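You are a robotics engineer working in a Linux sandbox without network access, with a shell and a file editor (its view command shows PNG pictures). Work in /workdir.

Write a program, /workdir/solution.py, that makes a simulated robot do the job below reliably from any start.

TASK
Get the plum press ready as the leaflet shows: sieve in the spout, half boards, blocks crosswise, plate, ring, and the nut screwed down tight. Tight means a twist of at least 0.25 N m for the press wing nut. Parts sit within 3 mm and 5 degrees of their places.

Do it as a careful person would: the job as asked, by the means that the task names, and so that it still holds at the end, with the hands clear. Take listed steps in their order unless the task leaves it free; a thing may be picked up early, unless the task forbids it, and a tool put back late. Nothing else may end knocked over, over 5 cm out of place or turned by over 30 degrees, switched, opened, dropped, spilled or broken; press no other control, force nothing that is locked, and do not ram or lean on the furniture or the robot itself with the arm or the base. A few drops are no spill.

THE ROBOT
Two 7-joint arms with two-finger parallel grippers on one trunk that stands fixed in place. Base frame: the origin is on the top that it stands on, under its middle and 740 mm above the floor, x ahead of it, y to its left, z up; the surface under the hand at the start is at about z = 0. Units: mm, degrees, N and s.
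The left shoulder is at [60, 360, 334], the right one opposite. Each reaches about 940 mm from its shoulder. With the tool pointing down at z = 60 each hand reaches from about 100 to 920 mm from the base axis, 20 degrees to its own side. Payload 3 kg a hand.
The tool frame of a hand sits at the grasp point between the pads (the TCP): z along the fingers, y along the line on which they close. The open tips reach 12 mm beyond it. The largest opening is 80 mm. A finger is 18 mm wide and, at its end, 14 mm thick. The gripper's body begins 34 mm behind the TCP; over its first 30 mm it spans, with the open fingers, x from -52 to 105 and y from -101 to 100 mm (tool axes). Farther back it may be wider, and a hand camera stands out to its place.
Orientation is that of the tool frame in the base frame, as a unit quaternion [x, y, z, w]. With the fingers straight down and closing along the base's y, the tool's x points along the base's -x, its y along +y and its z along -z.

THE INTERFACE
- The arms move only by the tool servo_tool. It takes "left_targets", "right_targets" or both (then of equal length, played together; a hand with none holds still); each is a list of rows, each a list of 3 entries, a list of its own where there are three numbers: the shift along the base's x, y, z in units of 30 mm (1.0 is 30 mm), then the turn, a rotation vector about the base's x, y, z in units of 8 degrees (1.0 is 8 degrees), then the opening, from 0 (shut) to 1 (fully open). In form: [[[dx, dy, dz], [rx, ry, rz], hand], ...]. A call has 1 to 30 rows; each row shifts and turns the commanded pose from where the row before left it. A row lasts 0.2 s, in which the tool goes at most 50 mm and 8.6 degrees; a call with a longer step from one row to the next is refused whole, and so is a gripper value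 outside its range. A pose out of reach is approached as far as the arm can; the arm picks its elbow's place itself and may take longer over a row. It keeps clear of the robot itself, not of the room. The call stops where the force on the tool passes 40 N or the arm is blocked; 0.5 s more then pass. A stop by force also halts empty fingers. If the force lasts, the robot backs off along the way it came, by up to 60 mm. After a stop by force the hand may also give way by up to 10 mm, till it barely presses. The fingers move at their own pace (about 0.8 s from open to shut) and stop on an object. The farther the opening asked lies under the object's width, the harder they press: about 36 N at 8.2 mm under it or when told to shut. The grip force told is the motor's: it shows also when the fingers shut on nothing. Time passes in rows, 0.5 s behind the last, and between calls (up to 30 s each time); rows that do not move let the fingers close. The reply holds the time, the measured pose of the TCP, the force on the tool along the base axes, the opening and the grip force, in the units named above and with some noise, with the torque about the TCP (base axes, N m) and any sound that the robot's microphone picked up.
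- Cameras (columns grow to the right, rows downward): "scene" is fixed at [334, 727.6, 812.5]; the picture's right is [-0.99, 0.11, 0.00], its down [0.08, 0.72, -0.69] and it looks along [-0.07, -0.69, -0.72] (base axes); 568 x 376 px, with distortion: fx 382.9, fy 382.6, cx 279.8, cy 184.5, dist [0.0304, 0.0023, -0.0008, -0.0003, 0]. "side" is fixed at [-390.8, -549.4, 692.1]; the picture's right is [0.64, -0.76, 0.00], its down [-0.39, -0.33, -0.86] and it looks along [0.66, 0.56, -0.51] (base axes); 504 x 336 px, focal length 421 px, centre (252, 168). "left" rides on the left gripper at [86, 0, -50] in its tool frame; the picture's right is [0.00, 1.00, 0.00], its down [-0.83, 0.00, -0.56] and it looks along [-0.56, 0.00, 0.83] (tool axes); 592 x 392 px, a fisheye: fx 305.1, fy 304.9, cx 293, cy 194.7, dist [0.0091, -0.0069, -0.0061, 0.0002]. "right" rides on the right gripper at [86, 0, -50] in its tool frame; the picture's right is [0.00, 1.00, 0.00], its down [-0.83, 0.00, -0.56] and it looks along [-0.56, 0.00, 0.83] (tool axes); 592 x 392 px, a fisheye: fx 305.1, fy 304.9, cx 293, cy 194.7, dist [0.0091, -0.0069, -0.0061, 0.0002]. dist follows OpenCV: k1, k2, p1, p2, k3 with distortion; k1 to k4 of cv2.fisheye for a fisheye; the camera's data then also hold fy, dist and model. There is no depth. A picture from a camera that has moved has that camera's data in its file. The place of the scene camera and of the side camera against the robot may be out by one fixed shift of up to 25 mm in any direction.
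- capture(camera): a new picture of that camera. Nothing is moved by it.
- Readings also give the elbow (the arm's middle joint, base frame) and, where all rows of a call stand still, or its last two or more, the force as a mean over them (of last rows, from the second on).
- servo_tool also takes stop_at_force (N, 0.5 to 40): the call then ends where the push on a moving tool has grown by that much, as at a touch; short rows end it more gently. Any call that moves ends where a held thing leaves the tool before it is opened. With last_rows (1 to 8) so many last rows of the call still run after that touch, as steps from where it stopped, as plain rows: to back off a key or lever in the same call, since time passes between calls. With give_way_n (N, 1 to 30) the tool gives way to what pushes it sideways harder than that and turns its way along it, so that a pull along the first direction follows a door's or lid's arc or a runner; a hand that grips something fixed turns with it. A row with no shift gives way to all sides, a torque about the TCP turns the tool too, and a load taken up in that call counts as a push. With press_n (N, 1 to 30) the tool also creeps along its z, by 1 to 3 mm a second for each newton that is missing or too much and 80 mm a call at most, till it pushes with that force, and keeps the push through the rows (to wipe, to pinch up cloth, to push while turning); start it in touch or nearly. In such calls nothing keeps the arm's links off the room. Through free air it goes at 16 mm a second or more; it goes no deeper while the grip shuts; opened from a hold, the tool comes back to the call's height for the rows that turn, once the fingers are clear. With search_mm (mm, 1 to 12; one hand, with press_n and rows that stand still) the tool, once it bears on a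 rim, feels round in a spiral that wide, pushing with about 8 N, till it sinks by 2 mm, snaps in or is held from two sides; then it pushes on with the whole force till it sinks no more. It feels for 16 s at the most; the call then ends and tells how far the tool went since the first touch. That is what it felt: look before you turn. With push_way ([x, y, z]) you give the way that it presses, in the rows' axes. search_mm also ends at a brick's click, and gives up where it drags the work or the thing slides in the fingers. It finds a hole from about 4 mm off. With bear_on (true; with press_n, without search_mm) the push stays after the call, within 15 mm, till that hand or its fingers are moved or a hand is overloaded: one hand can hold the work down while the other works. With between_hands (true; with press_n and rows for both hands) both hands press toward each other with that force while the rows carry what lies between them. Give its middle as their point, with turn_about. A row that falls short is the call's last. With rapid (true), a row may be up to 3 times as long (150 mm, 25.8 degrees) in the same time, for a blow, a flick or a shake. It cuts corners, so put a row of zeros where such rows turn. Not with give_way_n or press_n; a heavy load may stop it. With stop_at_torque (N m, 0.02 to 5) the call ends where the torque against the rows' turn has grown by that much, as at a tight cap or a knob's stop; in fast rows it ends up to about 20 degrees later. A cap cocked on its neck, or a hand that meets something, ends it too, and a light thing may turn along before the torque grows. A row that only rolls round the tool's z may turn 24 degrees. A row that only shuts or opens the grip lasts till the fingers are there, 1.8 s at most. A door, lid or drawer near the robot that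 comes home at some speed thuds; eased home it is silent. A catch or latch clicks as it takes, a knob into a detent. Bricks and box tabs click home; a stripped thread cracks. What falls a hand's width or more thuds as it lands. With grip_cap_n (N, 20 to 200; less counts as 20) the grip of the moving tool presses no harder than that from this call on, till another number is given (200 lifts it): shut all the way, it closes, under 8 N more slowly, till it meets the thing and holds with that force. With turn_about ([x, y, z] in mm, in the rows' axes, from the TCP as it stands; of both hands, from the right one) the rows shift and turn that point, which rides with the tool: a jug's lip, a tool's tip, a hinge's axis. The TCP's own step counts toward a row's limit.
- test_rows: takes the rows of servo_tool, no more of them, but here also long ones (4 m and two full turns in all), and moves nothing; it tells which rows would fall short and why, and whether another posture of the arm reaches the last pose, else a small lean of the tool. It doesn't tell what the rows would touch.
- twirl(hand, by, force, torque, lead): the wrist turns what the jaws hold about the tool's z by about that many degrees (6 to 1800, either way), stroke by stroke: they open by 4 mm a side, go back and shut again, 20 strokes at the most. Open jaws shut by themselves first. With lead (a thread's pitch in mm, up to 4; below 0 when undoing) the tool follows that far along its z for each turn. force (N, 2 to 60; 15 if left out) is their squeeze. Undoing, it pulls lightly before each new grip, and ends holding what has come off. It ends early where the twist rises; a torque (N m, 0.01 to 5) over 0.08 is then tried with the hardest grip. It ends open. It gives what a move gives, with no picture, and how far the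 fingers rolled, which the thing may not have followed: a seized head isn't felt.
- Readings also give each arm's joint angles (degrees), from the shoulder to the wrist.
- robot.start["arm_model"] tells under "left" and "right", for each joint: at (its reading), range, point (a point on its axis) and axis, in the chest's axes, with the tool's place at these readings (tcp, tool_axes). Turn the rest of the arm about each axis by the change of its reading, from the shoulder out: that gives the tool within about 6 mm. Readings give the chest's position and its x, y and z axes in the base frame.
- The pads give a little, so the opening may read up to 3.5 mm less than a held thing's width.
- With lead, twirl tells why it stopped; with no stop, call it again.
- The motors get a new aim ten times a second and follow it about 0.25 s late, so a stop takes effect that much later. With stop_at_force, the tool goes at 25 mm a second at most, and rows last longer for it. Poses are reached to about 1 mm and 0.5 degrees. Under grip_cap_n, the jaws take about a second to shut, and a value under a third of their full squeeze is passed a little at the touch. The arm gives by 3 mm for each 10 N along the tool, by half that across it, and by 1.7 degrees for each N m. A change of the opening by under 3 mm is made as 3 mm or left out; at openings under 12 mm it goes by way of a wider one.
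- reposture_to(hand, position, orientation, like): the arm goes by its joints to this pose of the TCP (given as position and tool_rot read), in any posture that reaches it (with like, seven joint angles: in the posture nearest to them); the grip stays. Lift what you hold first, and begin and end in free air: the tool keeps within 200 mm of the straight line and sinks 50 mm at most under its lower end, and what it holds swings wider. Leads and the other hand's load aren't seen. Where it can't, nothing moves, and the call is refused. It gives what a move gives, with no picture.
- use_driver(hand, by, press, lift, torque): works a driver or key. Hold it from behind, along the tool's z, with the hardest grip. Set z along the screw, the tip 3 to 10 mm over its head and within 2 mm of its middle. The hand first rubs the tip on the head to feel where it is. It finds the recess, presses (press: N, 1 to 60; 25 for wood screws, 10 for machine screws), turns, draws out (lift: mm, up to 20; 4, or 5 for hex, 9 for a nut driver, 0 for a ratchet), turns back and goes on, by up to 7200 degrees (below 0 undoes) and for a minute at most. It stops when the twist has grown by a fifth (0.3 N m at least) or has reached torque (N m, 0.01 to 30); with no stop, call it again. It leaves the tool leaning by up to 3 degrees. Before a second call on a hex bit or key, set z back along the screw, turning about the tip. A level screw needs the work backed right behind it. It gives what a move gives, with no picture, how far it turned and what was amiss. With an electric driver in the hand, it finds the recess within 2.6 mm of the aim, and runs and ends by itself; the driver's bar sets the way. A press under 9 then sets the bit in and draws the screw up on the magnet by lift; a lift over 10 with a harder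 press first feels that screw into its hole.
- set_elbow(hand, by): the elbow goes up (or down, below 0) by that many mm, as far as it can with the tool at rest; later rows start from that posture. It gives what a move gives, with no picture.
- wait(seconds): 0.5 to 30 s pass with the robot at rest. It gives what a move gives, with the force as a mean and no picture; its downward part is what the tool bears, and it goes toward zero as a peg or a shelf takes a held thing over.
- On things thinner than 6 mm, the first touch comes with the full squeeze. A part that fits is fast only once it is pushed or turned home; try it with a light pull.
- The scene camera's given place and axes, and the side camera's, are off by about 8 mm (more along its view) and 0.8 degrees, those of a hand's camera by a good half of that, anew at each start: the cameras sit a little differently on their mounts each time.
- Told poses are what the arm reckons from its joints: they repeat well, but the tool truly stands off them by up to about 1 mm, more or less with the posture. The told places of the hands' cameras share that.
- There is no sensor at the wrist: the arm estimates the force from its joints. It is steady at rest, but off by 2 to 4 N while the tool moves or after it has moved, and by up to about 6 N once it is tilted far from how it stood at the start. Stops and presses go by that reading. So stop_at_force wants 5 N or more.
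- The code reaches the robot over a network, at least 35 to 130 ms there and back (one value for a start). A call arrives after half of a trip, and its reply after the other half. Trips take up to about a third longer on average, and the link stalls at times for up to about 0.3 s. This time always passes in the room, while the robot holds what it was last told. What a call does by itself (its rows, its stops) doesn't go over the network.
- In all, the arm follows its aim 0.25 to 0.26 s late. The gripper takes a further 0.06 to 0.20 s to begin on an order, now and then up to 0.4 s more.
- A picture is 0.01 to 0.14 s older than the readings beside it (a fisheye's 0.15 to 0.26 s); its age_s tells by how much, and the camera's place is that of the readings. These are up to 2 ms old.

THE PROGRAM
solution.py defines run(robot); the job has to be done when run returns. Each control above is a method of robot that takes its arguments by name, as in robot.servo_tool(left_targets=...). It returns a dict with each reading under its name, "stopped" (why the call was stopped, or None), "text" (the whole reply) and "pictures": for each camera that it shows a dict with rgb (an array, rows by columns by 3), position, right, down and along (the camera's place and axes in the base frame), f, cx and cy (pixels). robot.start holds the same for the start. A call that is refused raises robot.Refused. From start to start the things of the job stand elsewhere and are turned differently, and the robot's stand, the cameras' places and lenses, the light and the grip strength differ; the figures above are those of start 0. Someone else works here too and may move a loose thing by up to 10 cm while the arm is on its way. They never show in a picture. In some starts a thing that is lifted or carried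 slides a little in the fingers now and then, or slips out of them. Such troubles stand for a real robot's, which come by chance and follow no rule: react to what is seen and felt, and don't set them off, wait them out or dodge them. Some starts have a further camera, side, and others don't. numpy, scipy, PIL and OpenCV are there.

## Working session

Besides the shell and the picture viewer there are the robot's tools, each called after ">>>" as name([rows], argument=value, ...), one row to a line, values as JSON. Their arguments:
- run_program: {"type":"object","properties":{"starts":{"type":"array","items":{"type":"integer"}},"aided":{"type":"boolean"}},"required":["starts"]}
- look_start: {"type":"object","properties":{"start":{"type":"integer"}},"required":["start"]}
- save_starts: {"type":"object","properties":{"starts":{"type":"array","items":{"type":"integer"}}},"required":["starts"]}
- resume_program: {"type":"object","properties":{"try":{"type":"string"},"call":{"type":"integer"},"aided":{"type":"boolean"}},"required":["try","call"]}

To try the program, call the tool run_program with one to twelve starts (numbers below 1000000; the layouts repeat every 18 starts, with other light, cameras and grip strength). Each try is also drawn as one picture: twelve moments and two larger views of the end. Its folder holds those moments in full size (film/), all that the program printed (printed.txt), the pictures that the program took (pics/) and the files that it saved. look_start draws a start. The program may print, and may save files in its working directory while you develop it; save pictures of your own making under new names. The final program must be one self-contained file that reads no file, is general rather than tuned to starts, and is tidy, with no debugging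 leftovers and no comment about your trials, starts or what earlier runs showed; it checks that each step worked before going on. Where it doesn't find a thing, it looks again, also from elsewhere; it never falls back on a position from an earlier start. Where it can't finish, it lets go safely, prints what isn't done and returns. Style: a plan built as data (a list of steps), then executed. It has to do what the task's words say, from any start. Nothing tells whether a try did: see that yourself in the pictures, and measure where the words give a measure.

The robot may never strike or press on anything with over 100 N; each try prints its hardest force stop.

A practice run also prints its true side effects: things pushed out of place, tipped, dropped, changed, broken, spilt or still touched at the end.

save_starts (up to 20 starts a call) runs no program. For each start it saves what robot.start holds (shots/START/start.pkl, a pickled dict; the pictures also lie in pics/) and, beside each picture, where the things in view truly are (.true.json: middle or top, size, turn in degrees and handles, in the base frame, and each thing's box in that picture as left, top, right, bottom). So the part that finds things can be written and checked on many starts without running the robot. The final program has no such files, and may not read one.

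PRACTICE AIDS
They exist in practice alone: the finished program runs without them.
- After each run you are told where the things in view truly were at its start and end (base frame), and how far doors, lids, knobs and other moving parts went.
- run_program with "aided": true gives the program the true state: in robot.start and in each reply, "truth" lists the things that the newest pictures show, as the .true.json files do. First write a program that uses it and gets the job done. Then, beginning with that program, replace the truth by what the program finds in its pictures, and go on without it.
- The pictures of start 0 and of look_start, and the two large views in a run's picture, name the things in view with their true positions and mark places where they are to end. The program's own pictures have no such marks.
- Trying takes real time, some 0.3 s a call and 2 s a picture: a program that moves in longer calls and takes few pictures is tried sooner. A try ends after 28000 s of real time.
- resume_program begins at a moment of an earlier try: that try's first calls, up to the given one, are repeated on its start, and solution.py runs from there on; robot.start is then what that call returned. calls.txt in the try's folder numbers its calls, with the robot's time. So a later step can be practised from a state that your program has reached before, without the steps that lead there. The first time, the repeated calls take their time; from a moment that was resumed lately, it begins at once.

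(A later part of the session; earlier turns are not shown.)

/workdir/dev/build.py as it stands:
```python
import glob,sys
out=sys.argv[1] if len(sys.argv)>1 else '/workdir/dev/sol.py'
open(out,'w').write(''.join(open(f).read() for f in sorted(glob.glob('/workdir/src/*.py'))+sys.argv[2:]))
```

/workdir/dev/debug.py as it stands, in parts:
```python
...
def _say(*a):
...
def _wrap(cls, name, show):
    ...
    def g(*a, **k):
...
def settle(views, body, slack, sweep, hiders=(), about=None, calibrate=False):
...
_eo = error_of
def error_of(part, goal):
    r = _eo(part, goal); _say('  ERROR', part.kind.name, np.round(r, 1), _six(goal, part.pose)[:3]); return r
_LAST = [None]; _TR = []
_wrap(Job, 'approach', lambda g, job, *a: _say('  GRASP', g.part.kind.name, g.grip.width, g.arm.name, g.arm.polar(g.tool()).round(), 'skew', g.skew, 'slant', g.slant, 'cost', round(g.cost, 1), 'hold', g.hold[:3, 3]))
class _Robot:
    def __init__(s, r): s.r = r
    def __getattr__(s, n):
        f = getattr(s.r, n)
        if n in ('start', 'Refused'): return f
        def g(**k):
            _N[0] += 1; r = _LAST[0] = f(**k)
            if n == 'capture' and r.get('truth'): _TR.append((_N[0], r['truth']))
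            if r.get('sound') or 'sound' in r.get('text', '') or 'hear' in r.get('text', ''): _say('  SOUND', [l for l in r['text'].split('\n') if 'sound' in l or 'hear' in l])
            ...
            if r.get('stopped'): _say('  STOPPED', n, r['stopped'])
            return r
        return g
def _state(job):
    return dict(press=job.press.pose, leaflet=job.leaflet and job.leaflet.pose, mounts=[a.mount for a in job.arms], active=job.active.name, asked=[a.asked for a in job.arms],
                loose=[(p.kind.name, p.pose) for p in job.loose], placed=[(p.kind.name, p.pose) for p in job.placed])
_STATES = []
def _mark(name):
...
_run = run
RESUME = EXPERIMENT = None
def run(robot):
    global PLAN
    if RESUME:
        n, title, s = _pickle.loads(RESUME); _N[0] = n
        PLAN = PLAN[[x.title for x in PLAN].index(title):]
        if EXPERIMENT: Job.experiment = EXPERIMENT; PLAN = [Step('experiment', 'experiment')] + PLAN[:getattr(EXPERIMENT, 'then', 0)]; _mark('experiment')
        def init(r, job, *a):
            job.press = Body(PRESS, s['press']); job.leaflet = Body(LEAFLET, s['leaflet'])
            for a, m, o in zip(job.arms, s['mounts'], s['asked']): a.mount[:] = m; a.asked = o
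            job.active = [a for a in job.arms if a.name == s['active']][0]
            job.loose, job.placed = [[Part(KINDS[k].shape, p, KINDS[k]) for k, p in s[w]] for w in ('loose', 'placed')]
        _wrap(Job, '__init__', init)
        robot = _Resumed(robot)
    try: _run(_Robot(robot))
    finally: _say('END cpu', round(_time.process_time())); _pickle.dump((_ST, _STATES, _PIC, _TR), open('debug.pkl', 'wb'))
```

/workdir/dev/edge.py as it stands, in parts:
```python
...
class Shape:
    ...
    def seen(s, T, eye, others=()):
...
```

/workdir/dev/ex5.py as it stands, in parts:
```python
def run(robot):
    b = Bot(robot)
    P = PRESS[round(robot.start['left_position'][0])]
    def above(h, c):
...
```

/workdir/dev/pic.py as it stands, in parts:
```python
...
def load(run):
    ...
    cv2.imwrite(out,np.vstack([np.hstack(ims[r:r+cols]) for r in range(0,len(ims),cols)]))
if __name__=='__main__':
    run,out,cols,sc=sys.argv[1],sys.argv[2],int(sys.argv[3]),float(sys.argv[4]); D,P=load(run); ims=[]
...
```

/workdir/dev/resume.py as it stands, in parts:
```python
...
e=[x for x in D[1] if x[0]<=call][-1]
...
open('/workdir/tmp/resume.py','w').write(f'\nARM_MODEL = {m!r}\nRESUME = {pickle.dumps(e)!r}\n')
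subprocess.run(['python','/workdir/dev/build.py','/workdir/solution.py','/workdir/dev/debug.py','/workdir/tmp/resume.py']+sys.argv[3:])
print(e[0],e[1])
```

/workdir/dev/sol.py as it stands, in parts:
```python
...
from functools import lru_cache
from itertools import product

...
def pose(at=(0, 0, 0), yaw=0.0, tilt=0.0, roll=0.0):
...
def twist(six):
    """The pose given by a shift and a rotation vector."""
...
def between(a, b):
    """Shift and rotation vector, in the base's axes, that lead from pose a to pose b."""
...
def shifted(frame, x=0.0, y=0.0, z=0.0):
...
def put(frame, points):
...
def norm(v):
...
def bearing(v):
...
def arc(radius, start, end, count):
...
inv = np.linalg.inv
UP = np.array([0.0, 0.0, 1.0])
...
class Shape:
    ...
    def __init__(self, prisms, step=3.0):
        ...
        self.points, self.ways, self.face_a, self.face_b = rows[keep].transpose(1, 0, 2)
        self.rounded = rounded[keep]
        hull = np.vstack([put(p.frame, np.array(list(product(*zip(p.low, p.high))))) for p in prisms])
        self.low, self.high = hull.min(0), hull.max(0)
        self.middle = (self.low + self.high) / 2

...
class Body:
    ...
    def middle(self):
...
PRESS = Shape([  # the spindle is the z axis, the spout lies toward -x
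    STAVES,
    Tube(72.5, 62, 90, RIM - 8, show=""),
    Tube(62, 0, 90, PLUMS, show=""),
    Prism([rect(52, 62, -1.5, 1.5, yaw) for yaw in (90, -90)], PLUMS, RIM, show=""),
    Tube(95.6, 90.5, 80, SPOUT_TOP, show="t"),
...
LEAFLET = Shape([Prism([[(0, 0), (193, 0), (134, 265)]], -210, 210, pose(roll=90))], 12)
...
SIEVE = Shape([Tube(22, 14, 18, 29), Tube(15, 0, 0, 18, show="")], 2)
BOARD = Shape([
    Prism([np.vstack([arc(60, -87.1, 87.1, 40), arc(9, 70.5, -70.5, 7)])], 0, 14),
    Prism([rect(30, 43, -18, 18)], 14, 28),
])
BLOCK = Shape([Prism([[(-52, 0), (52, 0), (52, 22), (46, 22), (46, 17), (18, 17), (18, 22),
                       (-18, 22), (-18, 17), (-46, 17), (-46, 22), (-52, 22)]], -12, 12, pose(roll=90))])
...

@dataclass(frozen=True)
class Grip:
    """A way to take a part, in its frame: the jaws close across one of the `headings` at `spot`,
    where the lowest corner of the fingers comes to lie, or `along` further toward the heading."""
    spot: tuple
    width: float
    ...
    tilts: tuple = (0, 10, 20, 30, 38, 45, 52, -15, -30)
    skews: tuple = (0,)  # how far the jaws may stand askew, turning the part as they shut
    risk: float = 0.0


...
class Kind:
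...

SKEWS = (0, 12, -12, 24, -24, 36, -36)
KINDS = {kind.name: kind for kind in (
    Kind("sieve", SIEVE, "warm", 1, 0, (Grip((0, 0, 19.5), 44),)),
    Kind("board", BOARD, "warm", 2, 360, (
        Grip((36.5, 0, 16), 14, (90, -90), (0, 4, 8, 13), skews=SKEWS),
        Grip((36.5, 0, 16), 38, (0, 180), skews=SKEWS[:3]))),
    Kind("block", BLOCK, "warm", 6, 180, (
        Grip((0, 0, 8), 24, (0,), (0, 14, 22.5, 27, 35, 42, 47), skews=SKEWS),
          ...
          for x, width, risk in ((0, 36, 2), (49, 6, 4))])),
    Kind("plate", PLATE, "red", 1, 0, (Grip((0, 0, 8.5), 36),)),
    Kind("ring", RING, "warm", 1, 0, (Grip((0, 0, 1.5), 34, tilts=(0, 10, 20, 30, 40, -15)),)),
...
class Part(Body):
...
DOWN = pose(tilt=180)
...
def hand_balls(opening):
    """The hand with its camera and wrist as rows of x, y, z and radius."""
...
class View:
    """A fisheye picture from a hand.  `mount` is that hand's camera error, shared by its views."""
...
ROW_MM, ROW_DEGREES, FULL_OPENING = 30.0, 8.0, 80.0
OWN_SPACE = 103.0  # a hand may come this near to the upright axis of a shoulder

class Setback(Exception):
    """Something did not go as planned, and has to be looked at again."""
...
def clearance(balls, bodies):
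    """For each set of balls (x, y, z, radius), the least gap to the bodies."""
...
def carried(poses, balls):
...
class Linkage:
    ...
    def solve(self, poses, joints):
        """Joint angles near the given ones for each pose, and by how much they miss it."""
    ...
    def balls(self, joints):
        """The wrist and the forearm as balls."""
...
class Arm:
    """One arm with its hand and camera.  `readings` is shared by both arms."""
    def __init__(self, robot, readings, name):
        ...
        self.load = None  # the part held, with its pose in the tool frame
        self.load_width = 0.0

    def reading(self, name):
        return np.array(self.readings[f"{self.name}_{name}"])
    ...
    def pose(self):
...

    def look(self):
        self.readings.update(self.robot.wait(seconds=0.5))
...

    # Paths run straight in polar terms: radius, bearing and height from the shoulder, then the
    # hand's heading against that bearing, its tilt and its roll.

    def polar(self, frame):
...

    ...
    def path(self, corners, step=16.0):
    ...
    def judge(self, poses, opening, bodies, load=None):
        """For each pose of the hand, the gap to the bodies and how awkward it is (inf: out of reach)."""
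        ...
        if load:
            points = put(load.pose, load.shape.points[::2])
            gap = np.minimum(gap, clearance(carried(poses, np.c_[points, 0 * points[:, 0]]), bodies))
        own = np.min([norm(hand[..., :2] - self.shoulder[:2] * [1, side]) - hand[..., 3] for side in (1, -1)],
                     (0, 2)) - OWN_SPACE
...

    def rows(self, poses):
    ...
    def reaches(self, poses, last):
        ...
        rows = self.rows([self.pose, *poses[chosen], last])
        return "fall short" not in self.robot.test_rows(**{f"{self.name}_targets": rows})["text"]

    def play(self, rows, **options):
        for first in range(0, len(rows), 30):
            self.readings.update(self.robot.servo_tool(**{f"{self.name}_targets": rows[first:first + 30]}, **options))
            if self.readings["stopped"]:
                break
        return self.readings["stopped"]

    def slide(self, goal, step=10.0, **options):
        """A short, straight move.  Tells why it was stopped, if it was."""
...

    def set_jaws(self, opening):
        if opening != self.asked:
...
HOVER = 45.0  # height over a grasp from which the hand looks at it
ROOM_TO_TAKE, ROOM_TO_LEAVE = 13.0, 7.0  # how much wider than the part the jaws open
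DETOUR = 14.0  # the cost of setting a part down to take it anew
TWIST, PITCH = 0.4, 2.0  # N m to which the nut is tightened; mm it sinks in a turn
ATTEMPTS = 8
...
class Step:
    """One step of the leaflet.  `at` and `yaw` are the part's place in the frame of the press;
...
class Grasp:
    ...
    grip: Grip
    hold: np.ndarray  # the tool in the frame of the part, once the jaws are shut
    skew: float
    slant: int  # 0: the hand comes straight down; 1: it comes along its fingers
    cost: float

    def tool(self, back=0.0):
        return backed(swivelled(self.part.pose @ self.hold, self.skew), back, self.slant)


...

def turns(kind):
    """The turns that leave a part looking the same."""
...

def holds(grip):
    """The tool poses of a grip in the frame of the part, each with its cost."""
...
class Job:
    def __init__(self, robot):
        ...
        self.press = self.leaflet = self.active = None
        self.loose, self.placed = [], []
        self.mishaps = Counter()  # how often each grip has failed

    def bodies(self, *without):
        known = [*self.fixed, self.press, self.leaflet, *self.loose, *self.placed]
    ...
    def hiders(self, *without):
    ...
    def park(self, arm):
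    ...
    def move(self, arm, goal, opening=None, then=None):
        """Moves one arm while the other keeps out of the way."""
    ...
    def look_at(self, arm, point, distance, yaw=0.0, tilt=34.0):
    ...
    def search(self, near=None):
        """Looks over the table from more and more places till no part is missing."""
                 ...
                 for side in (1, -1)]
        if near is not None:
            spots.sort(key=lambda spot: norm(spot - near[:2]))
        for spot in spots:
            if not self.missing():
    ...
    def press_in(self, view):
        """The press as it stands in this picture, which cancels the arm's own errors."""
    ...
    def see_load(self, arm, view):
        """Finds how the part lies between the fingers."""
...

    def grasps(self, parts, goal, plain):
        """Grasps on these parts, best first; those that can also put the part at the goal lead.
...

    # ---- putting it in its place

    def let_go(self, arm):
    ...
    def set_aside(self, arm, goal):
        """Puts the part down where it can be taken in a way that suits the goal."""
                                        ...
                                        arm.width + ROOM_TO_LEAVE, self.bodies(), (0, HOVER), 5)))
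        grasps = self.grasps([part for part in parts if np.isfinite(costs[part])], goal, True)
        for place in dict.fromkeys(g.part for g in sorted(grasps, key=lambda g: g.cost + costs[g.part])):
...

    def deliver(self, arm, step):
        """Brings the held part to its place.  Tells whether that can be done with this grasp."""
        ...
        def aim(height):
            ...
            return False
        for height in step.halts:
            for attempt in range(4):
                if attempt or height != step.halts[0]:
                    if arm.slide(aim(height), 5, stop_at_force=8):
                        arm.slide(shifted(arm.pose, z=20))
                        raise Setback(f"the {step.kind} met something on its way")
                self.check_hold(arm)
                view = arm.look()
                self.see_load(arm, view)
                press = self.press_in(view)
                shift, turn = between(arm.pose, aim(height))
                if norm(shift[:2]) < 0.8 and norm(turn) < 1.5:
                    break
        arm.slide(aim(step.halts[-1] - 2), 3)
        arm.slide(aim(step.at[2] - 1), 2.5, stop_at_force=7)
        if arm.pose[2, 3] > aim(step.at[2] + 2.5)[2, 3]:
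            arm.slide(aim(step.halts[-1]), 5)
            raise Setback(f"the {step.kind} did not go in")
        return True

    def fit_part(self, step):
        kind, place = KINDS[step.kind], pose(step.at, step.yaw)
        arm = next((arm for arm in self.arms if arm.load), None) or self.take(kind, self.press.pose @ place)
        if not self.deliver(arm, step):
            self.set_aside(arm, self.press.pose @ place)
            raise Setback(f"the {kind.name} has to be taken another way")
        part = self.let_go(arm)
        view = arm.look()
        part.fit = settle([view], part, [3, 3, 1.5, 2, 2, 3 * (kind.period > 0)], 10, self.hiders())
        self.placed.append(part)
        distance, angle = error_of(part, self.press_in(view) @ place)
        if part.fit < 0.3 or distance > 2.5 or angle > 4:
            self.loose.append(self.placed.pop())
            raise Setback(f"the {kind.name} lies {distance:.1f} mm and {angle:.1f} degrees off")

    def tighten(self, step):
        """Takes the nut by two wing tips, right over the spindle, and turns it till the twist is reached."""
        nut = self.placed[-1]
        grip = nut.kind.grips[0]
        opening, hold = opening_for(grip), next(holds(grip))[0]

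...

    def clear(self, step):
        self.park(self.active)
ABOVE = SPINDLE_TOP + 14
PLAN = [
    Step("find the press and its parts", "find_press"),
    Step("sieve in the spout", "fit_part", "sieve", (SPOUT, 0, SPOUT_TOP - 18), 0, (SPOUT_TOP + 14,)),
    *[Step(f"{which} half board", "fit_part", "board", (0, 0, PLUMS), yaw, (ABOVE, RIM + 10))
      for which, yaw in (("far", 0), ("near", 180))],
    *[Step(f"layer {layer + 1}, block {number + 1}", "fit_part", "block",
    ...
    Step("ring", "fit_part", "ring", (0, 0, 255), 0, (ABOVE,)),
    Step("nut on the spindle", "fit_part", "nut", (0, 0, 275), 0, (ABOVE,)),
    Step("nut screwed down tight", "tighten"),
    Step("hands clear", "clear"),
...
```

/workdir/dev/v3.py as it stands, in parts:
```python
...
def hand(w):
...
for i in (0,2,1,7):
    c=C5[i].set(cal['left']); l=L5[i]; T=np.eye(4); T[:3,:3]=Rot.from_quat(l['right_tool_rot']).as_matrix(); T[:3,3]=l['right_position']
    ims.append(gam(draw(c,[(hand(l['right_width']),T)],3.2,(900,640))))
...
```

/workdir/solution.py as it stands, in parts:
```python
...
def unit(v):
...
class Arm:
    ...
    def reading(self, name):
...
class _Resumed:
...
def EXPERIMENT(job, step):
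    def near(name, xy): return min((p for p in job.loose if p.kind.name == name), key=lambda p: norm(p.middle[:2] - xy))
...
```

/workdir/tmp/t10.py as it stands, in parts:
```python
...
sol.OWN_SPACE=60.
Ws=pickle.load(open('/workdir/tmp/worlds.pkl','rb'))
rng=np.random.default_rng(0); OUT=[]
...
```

```bash
cd /workdir
cp -r src tmp/src_v1 && python - <<'E'
import re
def sub(path, old, new):
    s=open(path).read(); assert s.count(old)==1,(path,old,s.count(old)); open(path,'w').write(s.replace(old,new))
def cut(path, a, b, new):
    s=open(path).read(); assert s.count(a)==1,(a,s.count(a)); i=s.index(a); j=s.index(b,i); open(path,'w').write(s[:i]+new+s[j:])
B,D,E='src/b_shapes.py','src/d_motion.py','src/e_task.py'
cut(B,"    skews: tuple = (0,)","\n\n@dataclass(frozen=True)\nclass Kind","")
cut(B,"SKEWS = (0,",'    Kind("plate"','''KINDS = {kind.name: kind for kind in (
    Kind("sieve", SIEVE, "warm", 1, 0, (Grip((0, 0, 19.5), 44),)),
    Kind("board", BOARD, "warm", 2, 360, (Grip((36.5, 0, 16), 14, (90, -90), (0, 4, 8, 13)),
                                          Grip((36.5, 0, 16), 38, (0, 180)))),
    Kind("block", BLOCK, "warm", 6, 180, (Grip((0, 0, 8), 24, (0,), (0, 14, 22.5, 27, 35, 42)),)),
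''')
sub(D,"OWN_SPACE = 103.0  # a hand may come this near to the upright axis of a shoulder","OWN_SPACE = np.array([103.0, 135.0])  # how near a hand may come to its own shoulder's upright axis, and the other's")
cut(D,"        own = np.min([norm(hand","        spare =","""        own = np.min([norm(hand[..., :2] - self.shoulder[:2] * [1, side]) - hand[..., 3] - space
                      for side, space in zip((1, -1), OWN_SPACE)], (0, 2))
""")
sub(D,"        self.load_width = 0.0\n","        self.load_width = 0.0\n        self.lost = None  # the part that has slipped out, where it was last known to be\n")
cut(D,"    def look(self):","    # Paths run","""    def note(self, reply):
        \"\"\"Takes in the robot's reply, and tells why the call was stopped, if it was.\"\"\"
        self.readings.update(reply)
        if self.load and self.width < max(self.load_width - 6, self.load_width / 2):
            self.lost, self.load = Part(self.load.shape, self.pose @ self.load.pose, self.load.kind), None
            raise Setback(f"the {self.lost.kind.name} slipped out of the hand")
        return reply["stopped"]

    def look(self):
        self.note(self.robot.wait(seconds=0.5))
        return View(self.robot.capture(camera=self.name)["pictures"][self.name], self.mount, self.width)

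""")
cut(D,"    def play(self, rows","    def slide","""    def play(self, rows, **options):
        for first in range(0, len(rows), 30):
            stopped = self.note(self.robot.servo_tool(**{f"{self.name}_targets": rows[first:first + 30]}, **options))
            if stopped:
                return stopped
        return None

""")
sub(D,"    def set_jaws(self, opening):","""    def feel_to(self, goal, step):
        \"\"\"Moves toward the goal till something is met, and tells how far short it stays.
        The force is only estimated, so a stop counts once it repeats at the same place.\"\"\"
        short = np.inf
        for _ in range(5):
            stopped = self.slide(goal, step, stop_at_force=7)
            before, short = short, norm(between(self.pose, goal)[0])
            if not stopped or short < 2.5 or short > before - 1.5:
                break
        return short

    def screw(self, angle, step, sink=0.0, **options):
        \"\"\"Turns the hand clockwise about the upright.\"\"\"
        count = round(abs(angle) / step)
        row = [[0, 0, -sink / count / ROW_MM], [0, 0, -angle / count / ROW_DEGREES], self.asked / FULL_OPENING]
        return self.play([row] * count, **options)

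    def set_jaws(self, opening):""")

cut(E,"TWIST, PITCH =","\n\n@dataclass(frozen=True)\nclass Step","TWIST, PITCH = 0.5, 1.75  # N m to which the nut is tightened; mm it sinks in a turn\nATTEMPTS = 12\n")
cut(E,"    hold: np.ndarray  # the tool","def turns(kind)",'''    hold: np.ndarray  # the tool in the frame of the part
    cost: float

    def tool(self, height=0.0):
        return shifted(self.part.pose @ self.hold, z=height)


''')
cut(E,"def holds(grip):","def error_of",'''def fingers_at(spot, heading, tilt):
    """The pose of a hand that has the lowest edge of its fingers at the spot."""
    return pose(spot, heading, tilt) @ DOWN @ pose((9.0 * np.sign(tilt), 0, -12))


def holds(grip):
    """The tool poses of a grip in the frame of the part, each with its cost."""
    for heading, along, tilt in product(grip.headings, grip.alongs, grip.tilts):
        yield pose(grip.spot, heading) @ fingers_at((along, 0, 0), 0, tilt), 0.02 * abs(tilt) + (along / 25) ** 2


def cost_of(arm, tools, opening, bodies, heights, least):
    """How cramped and awkward it is to come down to each pose from these heights (inf: it can't be done)."""
    tools = np.array(tools)
    costs = np.zeros(len(tools))
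    for height in heights:
        live = np.isfinite(costs)
        if live.any():
            gap, strain = arm.judge(shifted(tools[live], z=height), opening, bodies)
            cramp = np.where(gap > least, 8 * (least + 0.3) / (np.maximum(gap, least) + 0.3), np.inf)
            costs[live] += (strain + cramp) / (1 + 2 * (height > 0))
    return costs


def gaps_on_way(part, shift, bodies):
    """The part's gaps to the bodies at even steps of a straight move."""
    poses = np.array([shifted(part.pose, *share * shift) for share in np.linspace(0, 1, 2 + int(norm(shift) / 10))])
    return clearance(carried(poses, part.shape.outline), bodies)


''')
sub('src/a_geometry.py',"        self.rounded = rounded[keep]\n","        self.rounded = rounded[keep]\n        self.outline = np.c_[self.points, np.zeros(keep.sum())][::2]  # as balls of no size\n")
cut(D,"            points = put(load.pose","        own =","            gap = np.minimum(gap, clearance(carried(poses @ load.pose, load.shape.outline), bodies))\n")
cut(E,"        self.loose, self.placed = [], []","    def bodies",'''        self.loose = []
        self.done = {}  # the steps that are done, each with the part that it has put in place
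        self.mishaps = Counter()  # how often each grip has failed

    @property
    def placed(self):
        return [part for part in self.done.values() if part]

''')
cut(E,"    def grasps(self","    # ---- putting it in its place",'''    def grasps(self, parts, goal, bodies):
        """Grasps on these parts, best first; those that can also put the part at the goal lead."""
        kind, grasps = parts[0].kind, []
        spins = turns(kind)
        others = {part: [body for body in bodies if body is not part] for part in parts}
        parts = [part for part in parts if gaps_on_way(part, HOVER * UP, others[part])[1:].min() > -1]
        for arm, grip in product(self.arms, kind.grips):
            tools, costs = map(np.array, zip(*[(spin @ hold, cost) for hold, cost in holds(grip) for spin in spins]))
            placing = cost_of(arm, goal @ tools, grip.width + ROOM_TO_LEAVE, self.bodies(*self.loose), (0, 30, 70), 0.8)
            placing = placing.reshape(-1, len(spins)).min(1).repeat(len(spins))
            costs += np.minimum(placing, DETOUR) + 0.5 * (arm is not self.active) + 2 * self.mishaps[grip]
            for part in parts:
                total = costs + 2 * (arm.side * (part.middle[1] - goal[1, 3]) < 0) + cost_of(
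                    arm, part.pose @ tools, grip.width + ROOM_TO_TAKE, others[part], (0, HOVER / 2, HOVER), 3.5)
                grasps += [Grasp(arm, part, grip, tools[i], total[i])
                           for i in np.argsort(total)[:3] if np.isfinite(total[i])]
        return sorted(grasps, key=lambda grasp: grasp.cost)

    def reach(self, arm, tool, opening=None):
        """Brings the hand over a pose, if there is a way to it."""
        try:
            self.move(arm, shifted(tool, z=HOVER), opening, tool)
        except NoWay:
            return False
        return True

    def confirm(self, arm, part):
        """Looks whether the part under the hand still lies where it was seen."""
        expected = part.middle
        if settle([arm.look()], part, [6, 6, 1, 0, 0, 6 * (part.kind.period > 0)], 15, self.hiders(part)) < 0.55:
            self.loose.remove(part)
            arm.lost = part
            raise Setback(f"the {part.kind.name} is not where it was")
        if norm(part.middle - expected) > 3:
            raise Setback(f"the {part.kind.name} has shifted")

    def drags(self, part, goal):
        """Ways to draw a part into the open under the closed fingertips: arm, touch and shift."""
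        others = self.bodies(part)
        shifts = [np.r_[way, 0] for length in (35, 70, 110) for way in arc(length, 0, 360, 17)[:-1]]
        ends = {Part(part.shape, shifted(part.pose, *shift), part.kind): shift for shift in shifts
                if (gaps := gaps_on_way(part, shift, others)).min() > min(gaps[0] - 0.5, 4) and gaps[-1] > 8}
        size = part.shape.high - part.shape.low
        offset = part.pose[:3, size.argmax()] * max(size.max() / 2 - 22, 0)
        points = put(part.pose, part.shape.points)
        spots = [np.r_[spot[:2], points[norm((points - spot)[:, :2]) < 19, 2].max(initial=0)]
                 for spot in (part.middle, part.middle + offset, part.middle - offset)]
        touches = np.array([fingers_at(*way) for way in product(spots, range(0, 360, 15), (15, 30, 45, -20))])
        starts = {arm: cost_of(arm, touches, 0, others, (-5, HOVER), 3.5) for arm in self.arms}
        grasps = self.grasps(list(ends), goal, others) if ends else []
        for end in dict.fromkeys(g.part for g in sorted(grasps, key=lambda g: g.cost + norm(ends[g.part]) / 25)):
            for arm in sorted(self.arms, key=lambda arm: starts[arm].min()):
                costs = starts[arm].copy()
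                for share in (1, 0.7, 0.35):
                    live = np.isfinite(costs)
                    costs[live] += cost_of(arm, shifted(touches[live], *share * ends[end]), 0, others, (-5,), 3.5) / 3
                if np.isfinite(costs).any():
                    yield arm, touches[costs.argmin()], ends[end]

    def draw_out(self, parts, goal):
        for part in parts:
            for arm, touch, shift in islice(self.drags(part, goal), 8):
                if self.reach(arm, touch, 0):
                    self.confirm(arm, part)
                    arm.slide(shifted(touch, z=8))
                    arm.slide(shifted(touch, z=-8), 2, stop_at_force=6)
                    arm.slide(shifted(arm.pose, *shift), 5, press_n=8, push_way=[0, 0, -1], stop_at_force=15)
                    part.pose = shifted(part.pose, *between(touch, arm.pose)[0][:2])
                    arm.slide(shifted(arm.pose, z=HOVER))
                    raise Setback(f"the {part.kind.name} had to be drawn into the open")
        raise Setback(f"no {parts[0].kind.name} is within reach")

    def take(self, kind, goal):
        parts = [part for part in self.loose if part.kind is kind]
        if not parts:
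            raise Setback(f"no {kind.name} is to be seen")
        grasp = next((grasp for grasp in self.grasps(parts, goal, self.bodies())[:30]
                      if self.reach(grasp.arm, grasp.tool(), grasp.grip.width + ROOM_TO_TAKE)), None)
        if not grasp:
            self.draw_out(parts, goal)
        arm, part, opening = grasp.arm, grasp.part, grasp.arm.asked
        self.confirm(arm, part)
        arm.slide(grasp.tool(30))
        arrived = arm.feel_to(grasp.tool(), 5) < 3
        if arrived:
            arm.set_jaws(0)
        self.loose.remove(part)
        if not arrived or not -4.5 < arm.width - grasp.grip.width < 1.5:
            self.mishaps[grasp.grip] += 1
            arm.lost = part
            arm.set_jaws(opening)
            arm.slide(grasp.tool(HOVER))
            raise Setback(f"the {kind.name} was not caught")
        arm.load, arm.load_width = Part(kind.shape, inv(grasp.hold), kind), arm.width
        arm.slide(grasp.tool(HOVER))
        self.see_load(arm, arm.look())
        return arm

''')
cut(E,"        grasps = self.grasps([part for part in parts if np.isfinite","    def deliver",'''        grasps = self.grasps([part for part in parts if np.isfinite(costs[part])], goal, self.bodies())
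        for place in dict.fromkeys(g.part for g in sorted(grasps, key=lambda g: g.cost + costs[g.part])):
            if self.reach(arm, place.pose @ inv(load.pose)):
                break
        else:
            raise Setback("there is no free spot on the table")
        self.see_load(arm, arm.look())
        tool = place.pose @ inv(load.pose)
        arm.slide(shifted(tool, z=15))
        if arm.feel_to(shifted(tool, z=-1), 3) > 8:
            arm.slide(shifted(tool, z=HOVER))
            raise Setback(f"the {load.kind.name} met something above the table")
        self.loose.append(self.let_go(arm))

''')
cut(E,"        for height in step.halts:","    def clear(",'''        for height in step.halts:
            for attempt in range(4):
                if (attempt or height != step.halts[0]) and arm.feel_to(aim(height), 5) > 4:
                    arm.slide(shifted(arm.pose, z=20))
                    raise Setback(f"the {step.kind} met something on its way")
                view = arm.look()
                self.see_load(arm, view)
                press = self.press_in(view)
                if np.isinf(cost_of(arm, [aim(step.at[2])], arm.width + ROOM_TO_LEAVE, self.bodies(), (0, 30), -1)):
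                    raise Setback(f"the {step.kind} has slid in the fingers")
                shift, turn = between(arm.pose, aim(height))
                if norm(shift[:2]) < 0.8 and norm(turn) < 1.5:
                    break
        arm.slide(aim(step.halts[-1] - 2), 3)
        if arm.feel_to(aim(step.at[2] - 1), 2.5) > 3.5:
            arm.slide(aim(step.halts[-1]), 5)
            raise Setback(f"the {step.kind} did not go in")
        return True

    def recover(self, step):
        for arm in self.arms:
            if arm.lost:
                part, arm.lost = arm.lost, None
                arm.slide(shifted(arm.pose, z=20))
                self.search(part.middle)
        if not any(part.kind.name == step.kind for part in self.loose + [arm.load for arm in self.arms if arm.load]):
            self.survey(step)

    def fit_part(self, step):
        kind, place = KINDS[step.kind], pose(step.at, step.yaw)
        self.recover(step)
        arm = next((arm for arm in self.arms if arm.load), None) or self.take(kind, self.press.pose @ place)
        if not self.deliver(arm, step):
            self.set_aside(arm, self.press.pose @ place)
            raise Setback(f"the {kind.name} has to be taken another way")
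        part = self.let_go(arm)
        self.loose.append(part)
        view = arm.look()
        part.fit = settle([view], part, [3, 3, 1.5, 2, 2, 3 * (kind.period > 0)], 10, self.hiders(part))
        distance, angle = error_of(part, self.press_in(view) @ place)
        if part.fit < 0.3 or distance > 2.5 or angle > 4:
            raise Setback(f"the {kind.name} lies {distance:.1f} mm and {angle:.1f} degrees off")
        return self.loose.pop()

    def see_nut(self, arm, nut):
        """Finds how far the nut is down the spindle and how its wings stand.  Gives the press's pose."""
        view = arm.look()
        if settle([view], nut, [2, 2, 6, 2, 2, 10], 10, self.hiders(nut)) < 0.4:
            raise Setback("the nut is not to be seen on the spindle")
        return self.press_in(view)

    def tighten(self, step):
        """Turns the nut by two wing tips, half a turn at a time, till it takes the full twist."""
        nut = self.placed[-1]
        grip = nut.kind.grips[0]
        opening, hold = grip.width + ROOM_TO_TAKE, next(holds(grip))[0]

        def upright(press, yaw):
            return pose((*press[:2, 3], nut.pose[2, 3]), bearing(nut.pose[:, 0]) + yaw) @ hold

        def strain(arm, yaw):
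            stroke = np.array([upright(self.press.pose, yaw - turned) for turned in range(0, 220, 18)])
            unbroken = np.all(np.diff([arm.polar(tool)[3] for tool in stroke]) < 0)
            return cost_of(arm, stroke, opening, self.bodies(nut), (0,), 2).max() if unbroken else np.inf

        arm, yaw = min(product(self.arms, range(0, 360, 90)), key=lambda way: strain(*way) + (way[0] is not self.active))
        self.move(arm, shifted(upright(self.press.pose, yaw), z=HOVER), opening)
        if arm.feel_to(upright(self.see_nut(arm, nut), yaw), 5) > 3:
            arm.slide(shifted(arm.pose, z=HOVER))
            raise Setback("the fingers met something beside the nut")
        for _ in range(int(2 * (nut.pose[2, 3] - step.at[2]) / PITCH) + 4):
            arm.set_jaws(0)
            caught = abs(arm.width - grip.width) < 3
            ended = not caught or arm.screw(180, 7.5, PITCH / 2, stop_at_torque=TWIST)
            arm.set_jaws(opening)
            if ended:
                break
            arm.screw(-180, 22.5)
        felt = caught and arm.note(self.robot.twirl(hand=arm.name, by=20, force=60, torque=TWIST, lead=PITCH))
        nut.pose, arm.asked = arm.pose @ inv(hold), arm.width
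        arm.set_jaws(opening)
        arm.slide(shifted(arm.pose, z=HOVER))
        press = self.see_nut(arm, nut)
        if "torque asked" not in (felt or "") or (inv(press) @ nut.pose)[2, 3] > step.at[2] + 3:
            raise Setback("the nut is not yet down and tight")

''')
sub(E,'Step("nut screwed down tight", "tighten"),','Step("nut screwed down tight", "tighten", "nut", (0, 0, 264)),')
sub(E,'(0, 0, 275), 0, (ABOVE,))','(0, 0, 274.3), 0, (ABOVE,))')
s=open(E).read(); s=s[:s.index("def run(robot):")]+'''def run(robot):
    job = Job(robot)
    setbacks = Counter()
    while todo := [step for step in PLAN if step not in job.done]:
        step = todo[0]
        try:
            job.done[step] = getattr(job, step.action)(step)
        except (Setback, robot.Refused) as setback:
            print(f"{step.title}: {setback}")
            setbacks[step] += 1
            if setbacks[step] == ATTEMPTS:
                print("Not done:", "; ".join(step.title for step in todo))
                return
    print("The press is ready.")
'''
open(E,'w').write(s)
sub('src/a_geometry.py',"from itertools import product","from itertools import islice, product")
cut(E,"        if near is not None:\n            spots.sort","        for spot in spots:","""        if near is not None:
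            spots = sorted([tuple(near[:2]), *spots], key=lambda spot: ((spot[1] < y) != (near[1] < y), norm(spot - near[:2])))[:4]
""")
# dev tools
G='dev/debug.py'
cut(G,"_wrap(Job, 'approach'","class _Robot","""_wrap(Job, 'reach', lambda r, job, arm, tool, o=None: r and _say('  REACH', arm.name, arm.polar(tool).round(), 'opening', o))
def _survey(job, step):
    arm = job.active; middle = put(job.press.pose, 200 * UP)
    for h in (70, 0, -70):
        try: job.look_at(arm, middle, 260, bearing(middle - arm.shoulder) + h, 34 if h else 10)
        except Setback: pass
    raise _Quit()
class _Quit(Exception): pass
if not hasattr(Job, 'survey'): Job.survey = _survey
""")
sub(G,"placed=[(p.kind.name, p.pose) for p in job.placed])","done=[(s.title, p and (p.kind.name, p.pose)) for s, p in job.done.items()], loads=[a.load and (a.load.kind.name, a.load.pose, a.load_width) for a in job.arms], lost=[a.lost and (a.lost.kind.name, a.lost.pose) for a in job.arms])")
cut(G,"        PLAN = PLAN[[x.title","        _wrap(Job, '__init__', init)","""        full = PLAN
        if EXPERIMENT: Job.experiment = EXPERIMENT; PLAN = [Step('experiment', 'experiment')] + PLAN[:getattr(EXPERIMENT, 'then', 0)]; _mark('experiment')
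        def init(r, job, *a):
            part = lambda e: e and Part(KINDS[e[0]].shape, e[1], KINDS[e[0]])
            job.press = Body(PRESS, s['press']); job.leaflet = Body(LEAFLET, s['leaflet'])
            for a, m, o, l, x in zip(job.arms, s['mounts'], s['asked'], s.get('loads', (None, None)), s.get('lost', (None, None))): a.mount[:] = m; a.asked = o; a.load = part(l); a.load_width = l[2] if l else 0; a.lost = part(x)
            job.active = [a for a in job.arms if a.name == s['active']][0]
            job.loose = [part(e) for e in s['loose']]
            job.done = {x: part(e) for x, e in zip(full, [None] + s['placed'])} if 'placed' in s else {[x for x in full if x.title == t][0]: part(e) for t, e in s['done']}
""")
sub(G,"    try: _run(_Robot(robot))\n","    try: _run(_Robot(robot))\n    except _Quit: print('quit')\n")
E
cat > dev/dry.py <<'E'
import sys,time,pickle; sys.path.insert(0,'/workdir/dev')
import sol; from sol import *
np.set_printoptions(precision=1,suppress=True,linewidth=200)
class Fake:
    class Refused(Exception): pass
    def __init__(s,k):
        s.start=pickle.load(open(f'/workdir/shots/{k}/start.pkl','rb')); s.now=dict(s.start,stopped=None); s.t=0; s.ww=1
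    def wait(s,seconds): s.t+=seconds; return s.now
    def test_rows(s,**k): return {'text':'ok'}
    def servo_tool(s,**k):
        for h in ('left','right'):
            for d,r,o in k.get(h+'_targets',[]):
                assert norm(np.array(d))*30<=50 and norm(np.array(r))*8<=8.6,(d,r)
                s.now[h+'_position']=np.array(s.now[h+'_position'])+np.array(d)*30
                s.now[h+'_tool_rot']=(Rotation.from_rotvec(np.array(r)*8,degrees=True)*Rotation.from_quat(s.now[h+'_tool_rot'])).as_quat()
                s.now[h+'_width']=o*80 if o else max(s.ww-1,0); s.t+=.2
        s.t+=.5
        return s.now
sol.settle=lambda *a,**k:1.0
Arm.look=lambda s:None
def world(k):
    W=pickle.load(open('/workdir/tmp/worlds.pkl','rb'))[k]
    r=Fake(k); J=Job(r); J.press=Body(PRESS,W[0]); J.leaflet=Body(LEAFLET,W[1]); J.loose=[Part(KINDS[n].shape,p,KINDS[n]) for n,p in W[2]]
    J.park(J.arms[0]); J.park(J.arms[1]); J.active=J.arms[1]
    return r,J
def play(r,J,steps,tries=6):
    out=[]; oa=Job.reach; ol=Job.let_go
    def ap(job,arm,tool,o=None):
        if o is not None: r.ww=o-ROOM_TO_TAKE
        ok=oa(job,arm,tool,o); t=arm.polar(tool)
        if ok and o is not None: out.append(f"{'DRAG' if o==0 else round(r.ww)}:{arm.name[0]} r{t[0]:.0f} h{t[3]:.0f} t{t[4]:.0f}")
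        return ok
    def lg(job,arm): t=arm.polar(arm.pose); out[-1]+=f">h{t[3]:.0f} t{t[4]:.0f}"; return ol(job,arm)
    Job.reach=ap; Job.let_go=lg; ok=True
    for st in steps:
        if st.action=='tighten': continue
        for _ in range(tries):
            try: J.done[st]=getattr(J,st.action)(st); break
            except Setback as e:
                if 'had to be drawn' not in str(e): out.append('!!'+str(e).replace(' has to be taken another way','').replace('the ',''))
        else: ok=False; break
    Job.reach=oa; Job.let_go=ol
    return ok,out
def main(k):
    r,J=world(k); t0=time.time(); ok,out=play(r,J,PLAN[1:])
    short=' '.join(x.split(':')[0]+x.split(':')[1][0] if ':' in x else x for x in out)
    print(k,'OK' if ok else 'FAIL',round(r.t),round(time.time()-t0),' | '.join(out) if len(sys.argv)==2 else short,flush=True)
if __name__=="__main__":
    for k in sys.argv[1:]: main(int(k))
E
python dev/build.py && cat dev/dryall.sh && timeout 570 bash dev/dryall.sh
```

```text
cd /workdir; python dev/build.py; export OMP_NUM_THREADS=1 OPENBLAS_NUM_THREADS=1; (python dev/dry.py 0 1 2 3 4 5 6 7 8 > tmp/d1.txt 2>&1 & python dev/dry.py 9 10 11 12 13 14 15 16 17 > tmp/d2.txt 2>&1; wait); cat tmp/d1.txt tmp/d2.txt
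0 OK 368 34 44r 14l 38r 24l 24l 24l 24l 24r DRAGr 24l 36r 34r 58r
1 FAIL 249 80 44r 38r 38r !!board 14r 24l 24l 24l 24l DRAGl 24l !!no block is within reach !!no block is within reach !!no block is within reach !!no block is within reach !!no block is within reach !!no block is within reach
2 OK 368 52 44r 38r 38r 24l 24l 24l 24l 24r !!block 24r DRAGl 24l 36r 34r 58r
3 OK 351 25 44r 38r 14l !!board 38l 24l 24l 24l 24l 24l 24r 36r 34r 58r
4 OK 361 40 44r 38r 14r !!board 38r 24l 24l 24l 24l 24l 24l !!block 24l 36r 34r 58r
5 OK 354 27 44r 14l 14l !!board 38l 24l 24l 24l 24l 24l 24r 36r 34r 58r
6 OK 346 39 44r 14l 14r 24l 24l 24l 24l DRAGl 24l DRAGl 24l 36r 34r 58r
7 FAIL 259 95 44r 38r 14r 24l 24l 24l 24r !!block 24r DRAGl 24l !!no block is within reach !!no block is within reach !!no block is within reach !!no block is within reach !!no block is within reach !!no block is within reach
8 OK 325 21 44r 38r 38r 24l 24l 24l 24l 24l 24r 36r 34r 58r
9 OK 345 38 44r 14r 14r !!board 14r 24l 24l 24l 24l 24l 24r 36r 34r 58r
10 OK 337 19 44r 14l 38r 24l 24l 24l 24l 24l 24r 36r 34r 58r
11 FAIL 55 34 44r 38r !!no board is within reach !!no board is within reach !!no board is within reach !!no board is within reach !!no board is within reach !!no board is within reach
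12 OK 335 18 44r 38r 38r 24l 24l 24l 24l 24r 24r 36r 34r 58r
13 OK 367 38 44r 14r 14r 24l 24l 24l 24l DRAGr 24l DRAGr 24l 36r 34r 58r
14 FAIL 243 49 44r 38r 38r 24l 24l 24l 24l 24l !!block 24l !!no block is within reach !!no block is within reach !!no block is within reach !!no block is within reach !!no block is within reach !!no block is within reach
15 OK 381 45 44r 38r 14l !!board 14r 24l 24l 24l 24l 24r !!block 24r DRAGl 24l 36r 34r 58r
16 OK 409 49 44r 14l DRAGl 38r 24l 24l 24l 24l 24l !!block 24l 24l 36r 34r 58r
17 OK 335 28 44r 38r 14r 24l 24l 24l 24l 24l DRAGr 24l 36r 34r 58r
```

```bash
cd /workdir && cat > tmp/t20.py <<'E'
import sys; sys.path.insert(0,'/workdir/dev')
from dry import *
for k,name,xy in ((1,'block',(169,235)),(7,'block',(187,255)),(14,'block',(192,248)),(11,'board',(178,-275))):
    r,J=world(k); part=min((p for p in J.loose if p.kind.name==name),key=lambda p:norm(p.middle[:2]-xy))
    J.loose=[part] if name=='block' else J.loose
    others=J.bodies(part); arm=J.arms[int(name=='board')]
    print(k,part.middle,round(bearing(part.pose[:,0])),'press',J.press.pose[:2,3])
    size = part.shape.high - part.shape.low
    for off in (-45,-30,0,30,45):
        spot=part.middle+part.pose[:3,size.argmax()]*off; spot[2]=17
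        print(' off',off,spot,'r',round(norm((spot-arm.shoulder)[:2])))
        for roll in (0,15,-15):
          ok=[]
          for tilt in (0,15,30,45,55,-20):
            T=np.array([pose(spot,h,tilt,roll)@DOWN@pose((9*np.sign(tilt),0,-12)) for h in range(0,360,10)])
            c=cost_of(arm,T,0,others,(0,),2); c2=cost_of(arm,T,0,others,(0,HOVER),2)
            if np.isfinite(c).any(): ok.append((tilt,[round(arm.polar(t)[3]) for t in T[np.isfinite(c)]][::2],int(np.isfinite(c2).sum())))
          if ok: print('    roll',roll,ok)
E
python tmp/t20.py | cut -c1-260
```

```text
1 [168.9 235.3  11. ] 13 press [350.4 149.3]
 off -45 [125.  225.1  17. ] r 150
    roll 15 [(45, [-24], 1)]
 off -30 [139.7 228.5  17. ] r 154
 off 0 [168.9 235.3  17. ] r 165
 off 30 [198.1 242.2  17. ] r 181
 off 45 [212.7 245.6  17. ] r 191
7 [186.6 255.4  11. ] 31 press [350.3 149.6]
 off -45 [147.9 232.3  17. ] r 155
 off -30 [160.8 240.   17. ] r 157
 off 0 [186.6 255.4  17. ] r 164
 off 30 [212.4 270.8  17. ] r 177
    roll -15 [(30, [9], 0)]
 off 45 [225.2 278.4  17. ] r 184
    roll 15 [(30, [-43], 0)]
    roll -15 [(30, [-5], 1)]
14 [191.7 247.7  11. ] 151 press [349.6 150.5]
 off -45 [231.2 226.   17. ] r 217
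    roll 0 [(-20, [-22], 1)]
 off -30 [218.  233.2  17. ] r 203
    roll -15 [(-20, [-22], 0)]
 off 0 [191.7 247.7  17. ] r 173
 off 30 [165.4 262.1  17. ] r 144
 off 45 [152.3 269.3  17. ] r 129
11 [ 179.  -275.6   14. ] 3 press [ 350.  -150.3]
 off -45 [ 181.  -320.5   17. ] r 127
    roll 0 [(55, [-47, -27], 3)]
    roll 15 [(55, [-16], 2)]
    roll -15 [(45, [-48], 1), (55, [-57], 1)]
 off -30 [ 180.3 -305.5   17. ] r 132
    roll 15 [(55, [-22], 2)]
 off 0 [ 179.  -275.6   17. ] r 146
 off 30 [ 177.6 -245.6   17. ] r 164
 off 45 [ 177.  -230.6   17. ] r 175
```

```bash
cd /workdir && cat > tmp/t21.py <<'E'
import sys; sys.path.insert(0,'/workdir/dev')
from dry import *
def parts(arm,poses,opening,bodies):
    terms = np.array([arm.polar(frame) for frame in poses])
    seeds = np.tile([0.0, 15, 0, 125, 0, 50, 0], (len(poses), 1))
    seeds[:, [0, 2, 6]] = arm.side * terms[:, [1, 1, 3]] * [-0.5, -0.45, 0.9]
    joints, miss = arm.linkage.solve(poses, seeds)
    hand = carried(poses, hand_balls(round(opening)))
    own=(norm(hand[..., :2] - arm.shoulder[:2]) - hand[..., 3]).min(1)
    return terms,joints,miss,clearance(hand,bodies),clearance(arm.linkage.balls(joints),bodies),own
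if __name__=='__main__':
  for k,name,xy,off in ((1,'block',(169,235),30),(7,'block',(187,255),30),(14,'block',(192,248),-30),(11,'board',(178,-275),30)):
    r,J=world(k); part=min((p for p in J.loose if p.kind.name==name),key=lambda p:norm(p.middle[:2]-xy))
    J.loose=[part]
    others=J.bodies(part); arm=J.arms[int(name=='board')]
    size = part.shape.high - part.shape.low
    spot=part.middle+part.pose[:3,size.argmax()]*off; spot[2]=17
    T=np.array([pose(spot,h,tilt,roll)@DOWN@pose((9*np.sign(tilt),0,-12)) for h in range(0,360,10) for tilt in (-30,-20,-10,0,10,20,30,40,50,58) for roll in (0,10,-10,20,-20)])
    terms,q,miss,gh,gw,own=parts(arm,T,0,others)
    m=np.min([gh,gw+5,own-100,(1-miss)*10+10],0)
    print(k)
    for i in np.argsort(-m)[:7]: print('  h,t,r',terms[i,3:].round(),'hand',gh[i].round(),'wrist',gw[i].round(),'own',own[i].round(),'miss',miss[i].round(),q[i].round())
    i=np.flatnonzero((gh>4)&(gw>0)&(own>103)); print('  no ik:',len(i),terms[i,3:].round()[:6].tolist(),miss[i].round()[:6],q[i[:2]].round().tolist())
E
python tmp/t21.py | cut -c1-260
```

```text
1
  h,t,r [-32.  10. -20.] hand 6.0 wrist 4.0 own 116.0 miss 0.0 [111.  15. -61. 174.  63.  32. -82.]
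  h,t,r [-220.  -10.  -20.] hand 5.0 wrist 1.0 own 114.0 miss 0.0 [ 106.   14.  -60.  174. -113.   11. -102.]
  h,t,r [-169.   20.  -20.] hand 2.0 wrist 8.0 own 105.0 miss 0.0 [ 113.   13.  -58.  174. -122.   18.  -28.]
  h,t,r [-38. -10.   0.] hand 4.0 wrist 12.0 own 102.0 miss 0.0 [  47.   10.    3.  169.  148.    9. -178.]
  h,t,r [-169.  -20.  -10.] hand 2.0 wrist 12.0 own 144.0 miss 0.0 [ -37.   17.   63.  174.  -56.   32. -129.]
  h,t,r [22. 10. 20.] hand 6.0 wrist -1.0 own 101.0 miss 0.0 [-33.  17.  64. 174. -70.  35.  81.]
  h,t,r [-180.  -20.    0.] hand 1.0 wrist 4.0 own 143.0 miss 0.0 [ -52.   25.   67.  174.  -64.   34. -138.]
  no ik: 2 [[-220.0, -10.0, -20.0], [-32.0, 10.0, -20.0]] [0. 0.] [[106.0, 14.0, -60.0, 174.0, -113.0, 11.0, -102.0], [111.0, 15.0, -61.0, 174.0, 63.0, 32.0, -82.0]]
7
  h,t,r [-42.  10. -20.] hand 17.0 wrist 6.0 own 127.0 miss 0.0 [106.  18. -63. 174.  61.  33. -88.]
  h,t,r [-52.  10. -20.] hand 10.0 wrist 11.0 own 115.0 miss 0.0 [107.  18. -62. 174.  56.  31. -91.]
  h,t,r [-21.  20. -20.] hand 15.0 wrist 25.0 own 109.0 miss 0.0 [ 63.   8. -33. 174.  34.  30. -51.]
  h,t,r [-31.  20. -10.] hand 6.0 wrist 10.0 own 111.0 miss 0.0 [-58.  21.  66. 174. -58.  33.  10.]
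  h,t,r [-29.  30.  10.] hand 8.0 wrist 21.0 own 106.0 miss 0.0 [ 21.   7.  15. 174. -45.  33.  19.]
  h,t,r [-32.  10. -20.] hand 20.0 wrist 1.0 own 112.0 miss 0.0 [108.  19. -66. 174.  68.  36. -86.]
  h,t,r [ -1.  30. -20.] hand 5.0 wrist 21.0 own 111.0 miss 0.0 [  7.   9.  13. 171.  23.  35. -27.]
  no ik: 17 [[-212.0, -20.0, 20.0], [-189.0, -20.0, -20.0], [-171.0, -0.0, 20.0], [-160.0, -20.0, 20.0], [-160.0, -10.0, 20.0], [-150.0, -20.0, 20.0]] [ 0.  0. 70. 26. 55. 30.] [[-45.0, 14.0, 57.0, 174.0, -25.0, 29.0, -198.0], [-28.0, 13.0, 58.0, 174.0, -66.0,
14
  h,t,r [-22. -20. -20.] hand 8.0 wrist -0.0 own 111.0 miss 0.0 [  13.    7.   19.  173.  106.   26. -138.]
  h,t,r [-21. -10. -10.] hand 2.0 wrist -3.0 own 106.0 miss 0.0 [  20.   10.   25.  169.  122.    9. -137.]
  h,t,r [-31. -20. -10.] hand 2.0 wrist 16.0 own 114.0 miss 0.0 [  20.    7.   18.  172.  122.   20. -155.]
  h,t,r [-30. -10.   0.] hand 2.0 wrist -2.0 own 110.0 miss 0.0 [  57.   11.   -6.  166.  146.    8. -165.]
  h,t,r [-22. -30. -20.] hand 13.0 wrist -4.0 own 102.0 miss 0.0 [ -22.   11.   43.  174.  111.   29. -157.]
  h,t,r [-31.  -0.  10.] hand 6.0 wrist 12.0 own 101.0 miss 0.0 [ -17.   12.   39.  172. -121.   17.   72.]
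  h,t,r [-12. -10. -20.] hand 2.0 wrist 5.0 own 101.0 miss 0.0 [  16.    8.   22.  172.  103.   19. -117.]
  no ik: 0 [] [] []
11
  h,t,r [217. -10.  10.] hand 9.0 wrist -1.0 own 107.0 miss 0.0 [  93.   14.  -55.  174. -113.    3. -109.]
  h,t,r [-26.  20. -20.] hand 6.0 wrist 13.0 own 102.0 miss 0.0 [-23.  14.  59. 174. -49.  35.  63.]
  h,t,r [206. -10.  20.] hand 6.0 wrist -3.0 own 102.0 miss 0.0 [ 126.   27.  -70.  174. -105.   -4.  -91.]
  h,t,r [166.  10.  10.] hand 2.0 wrist 14.0 own 103.0 miss 0.0 [  41.    7.   -4.  174. -132.   14.  -40.]
  h,t,r [154. -20.  10.] hand 2.0 wrist -1.0 own 128.0 miss 0.0 [ -56.   36.   70.  174.  -74.   47. -110.]
  h,t,r [216.  -0.   0.] hand 2.0 wrist -3.0 own 104.0 miss 0.0 [  17.   13.    6.  169. -142.    2.  -95.]
  h,t,r [215. -30.  20.] hand 8.0 wrist -4.0 own 114.0 miss 0.0 [  -3.   14.   56.  174.  -71.   46. -139.]
  no ik: 1 [[177.0, -20.0, -20.0]] [28.] [[-9.0, 12.0, 38.0, 174.0, 22.0, 24.0, -209.0]]
```

```bash
cd /workdir && cat > dev/exp_probe.py <<'E'

def run(robot):
    import re
    np.set_printoptions(precision=0, suppress=True, linewidth=200)
    job = Job(robot); job.press = Body(PRESS, pose((350, 150, 0)))
    L, R = job.arms
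    job.park(L); job.park(R)
    print(L.reading('joint angles'))
    for x, z in ((130, 35), (200, 35), (130, 110)):
        for h, t in ((90, 0), (90, 30), (90, -20), (45, 15), (0, 0), (135, 15), (180, 0), (270, -30), (270, 0)):
            a = pose((x, 60, z), h, t) @ DOWN
            way = unit(np.array([60 - x, 300, 0]))
            up = R.polar(a); up[2] = 380
            poses = R.path([R.polar(R.pose), up, R.polar(a)], 60)
            poses = poses[np.linspace(0, len(poses) - 1, 14).round().astype(int)]
            line = [shifted(a, *way * d) for d in np.arange(1, 17) * 17]
            R.asked = 0
            text = robot.test_rows(right_targets=R.rows([*poses, *line]))['text']
            m = re.search(r'row (\d+): ([^;]*); short by ([\d.]+)', text)
            if not m: print(x, z, h, t, 'ok'); continue
            k, short = int(m[1]), float(m[3])
            if k < 14: print(x, z, h, t, 'early', k, m[2][-24:]); continue
            end = shifted(a, *way * (17 * (k - 13) - short))
            b = carried(end[None], hand_balls(0))[0]
            d = norm(b[:, :2] - L.shoulder[:2]) - b[:, 3]
            print(x, z, h, t, m[2][-16:], end[:2, 3], 'dist', round(d.min()), 'by', hand_balls(0)[d.argmin()], 'at z', round(b[d.argmin(), 2]))
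E
python dev/build.py solution.py dev/exp_probe.py
```

```text
(no output)
```

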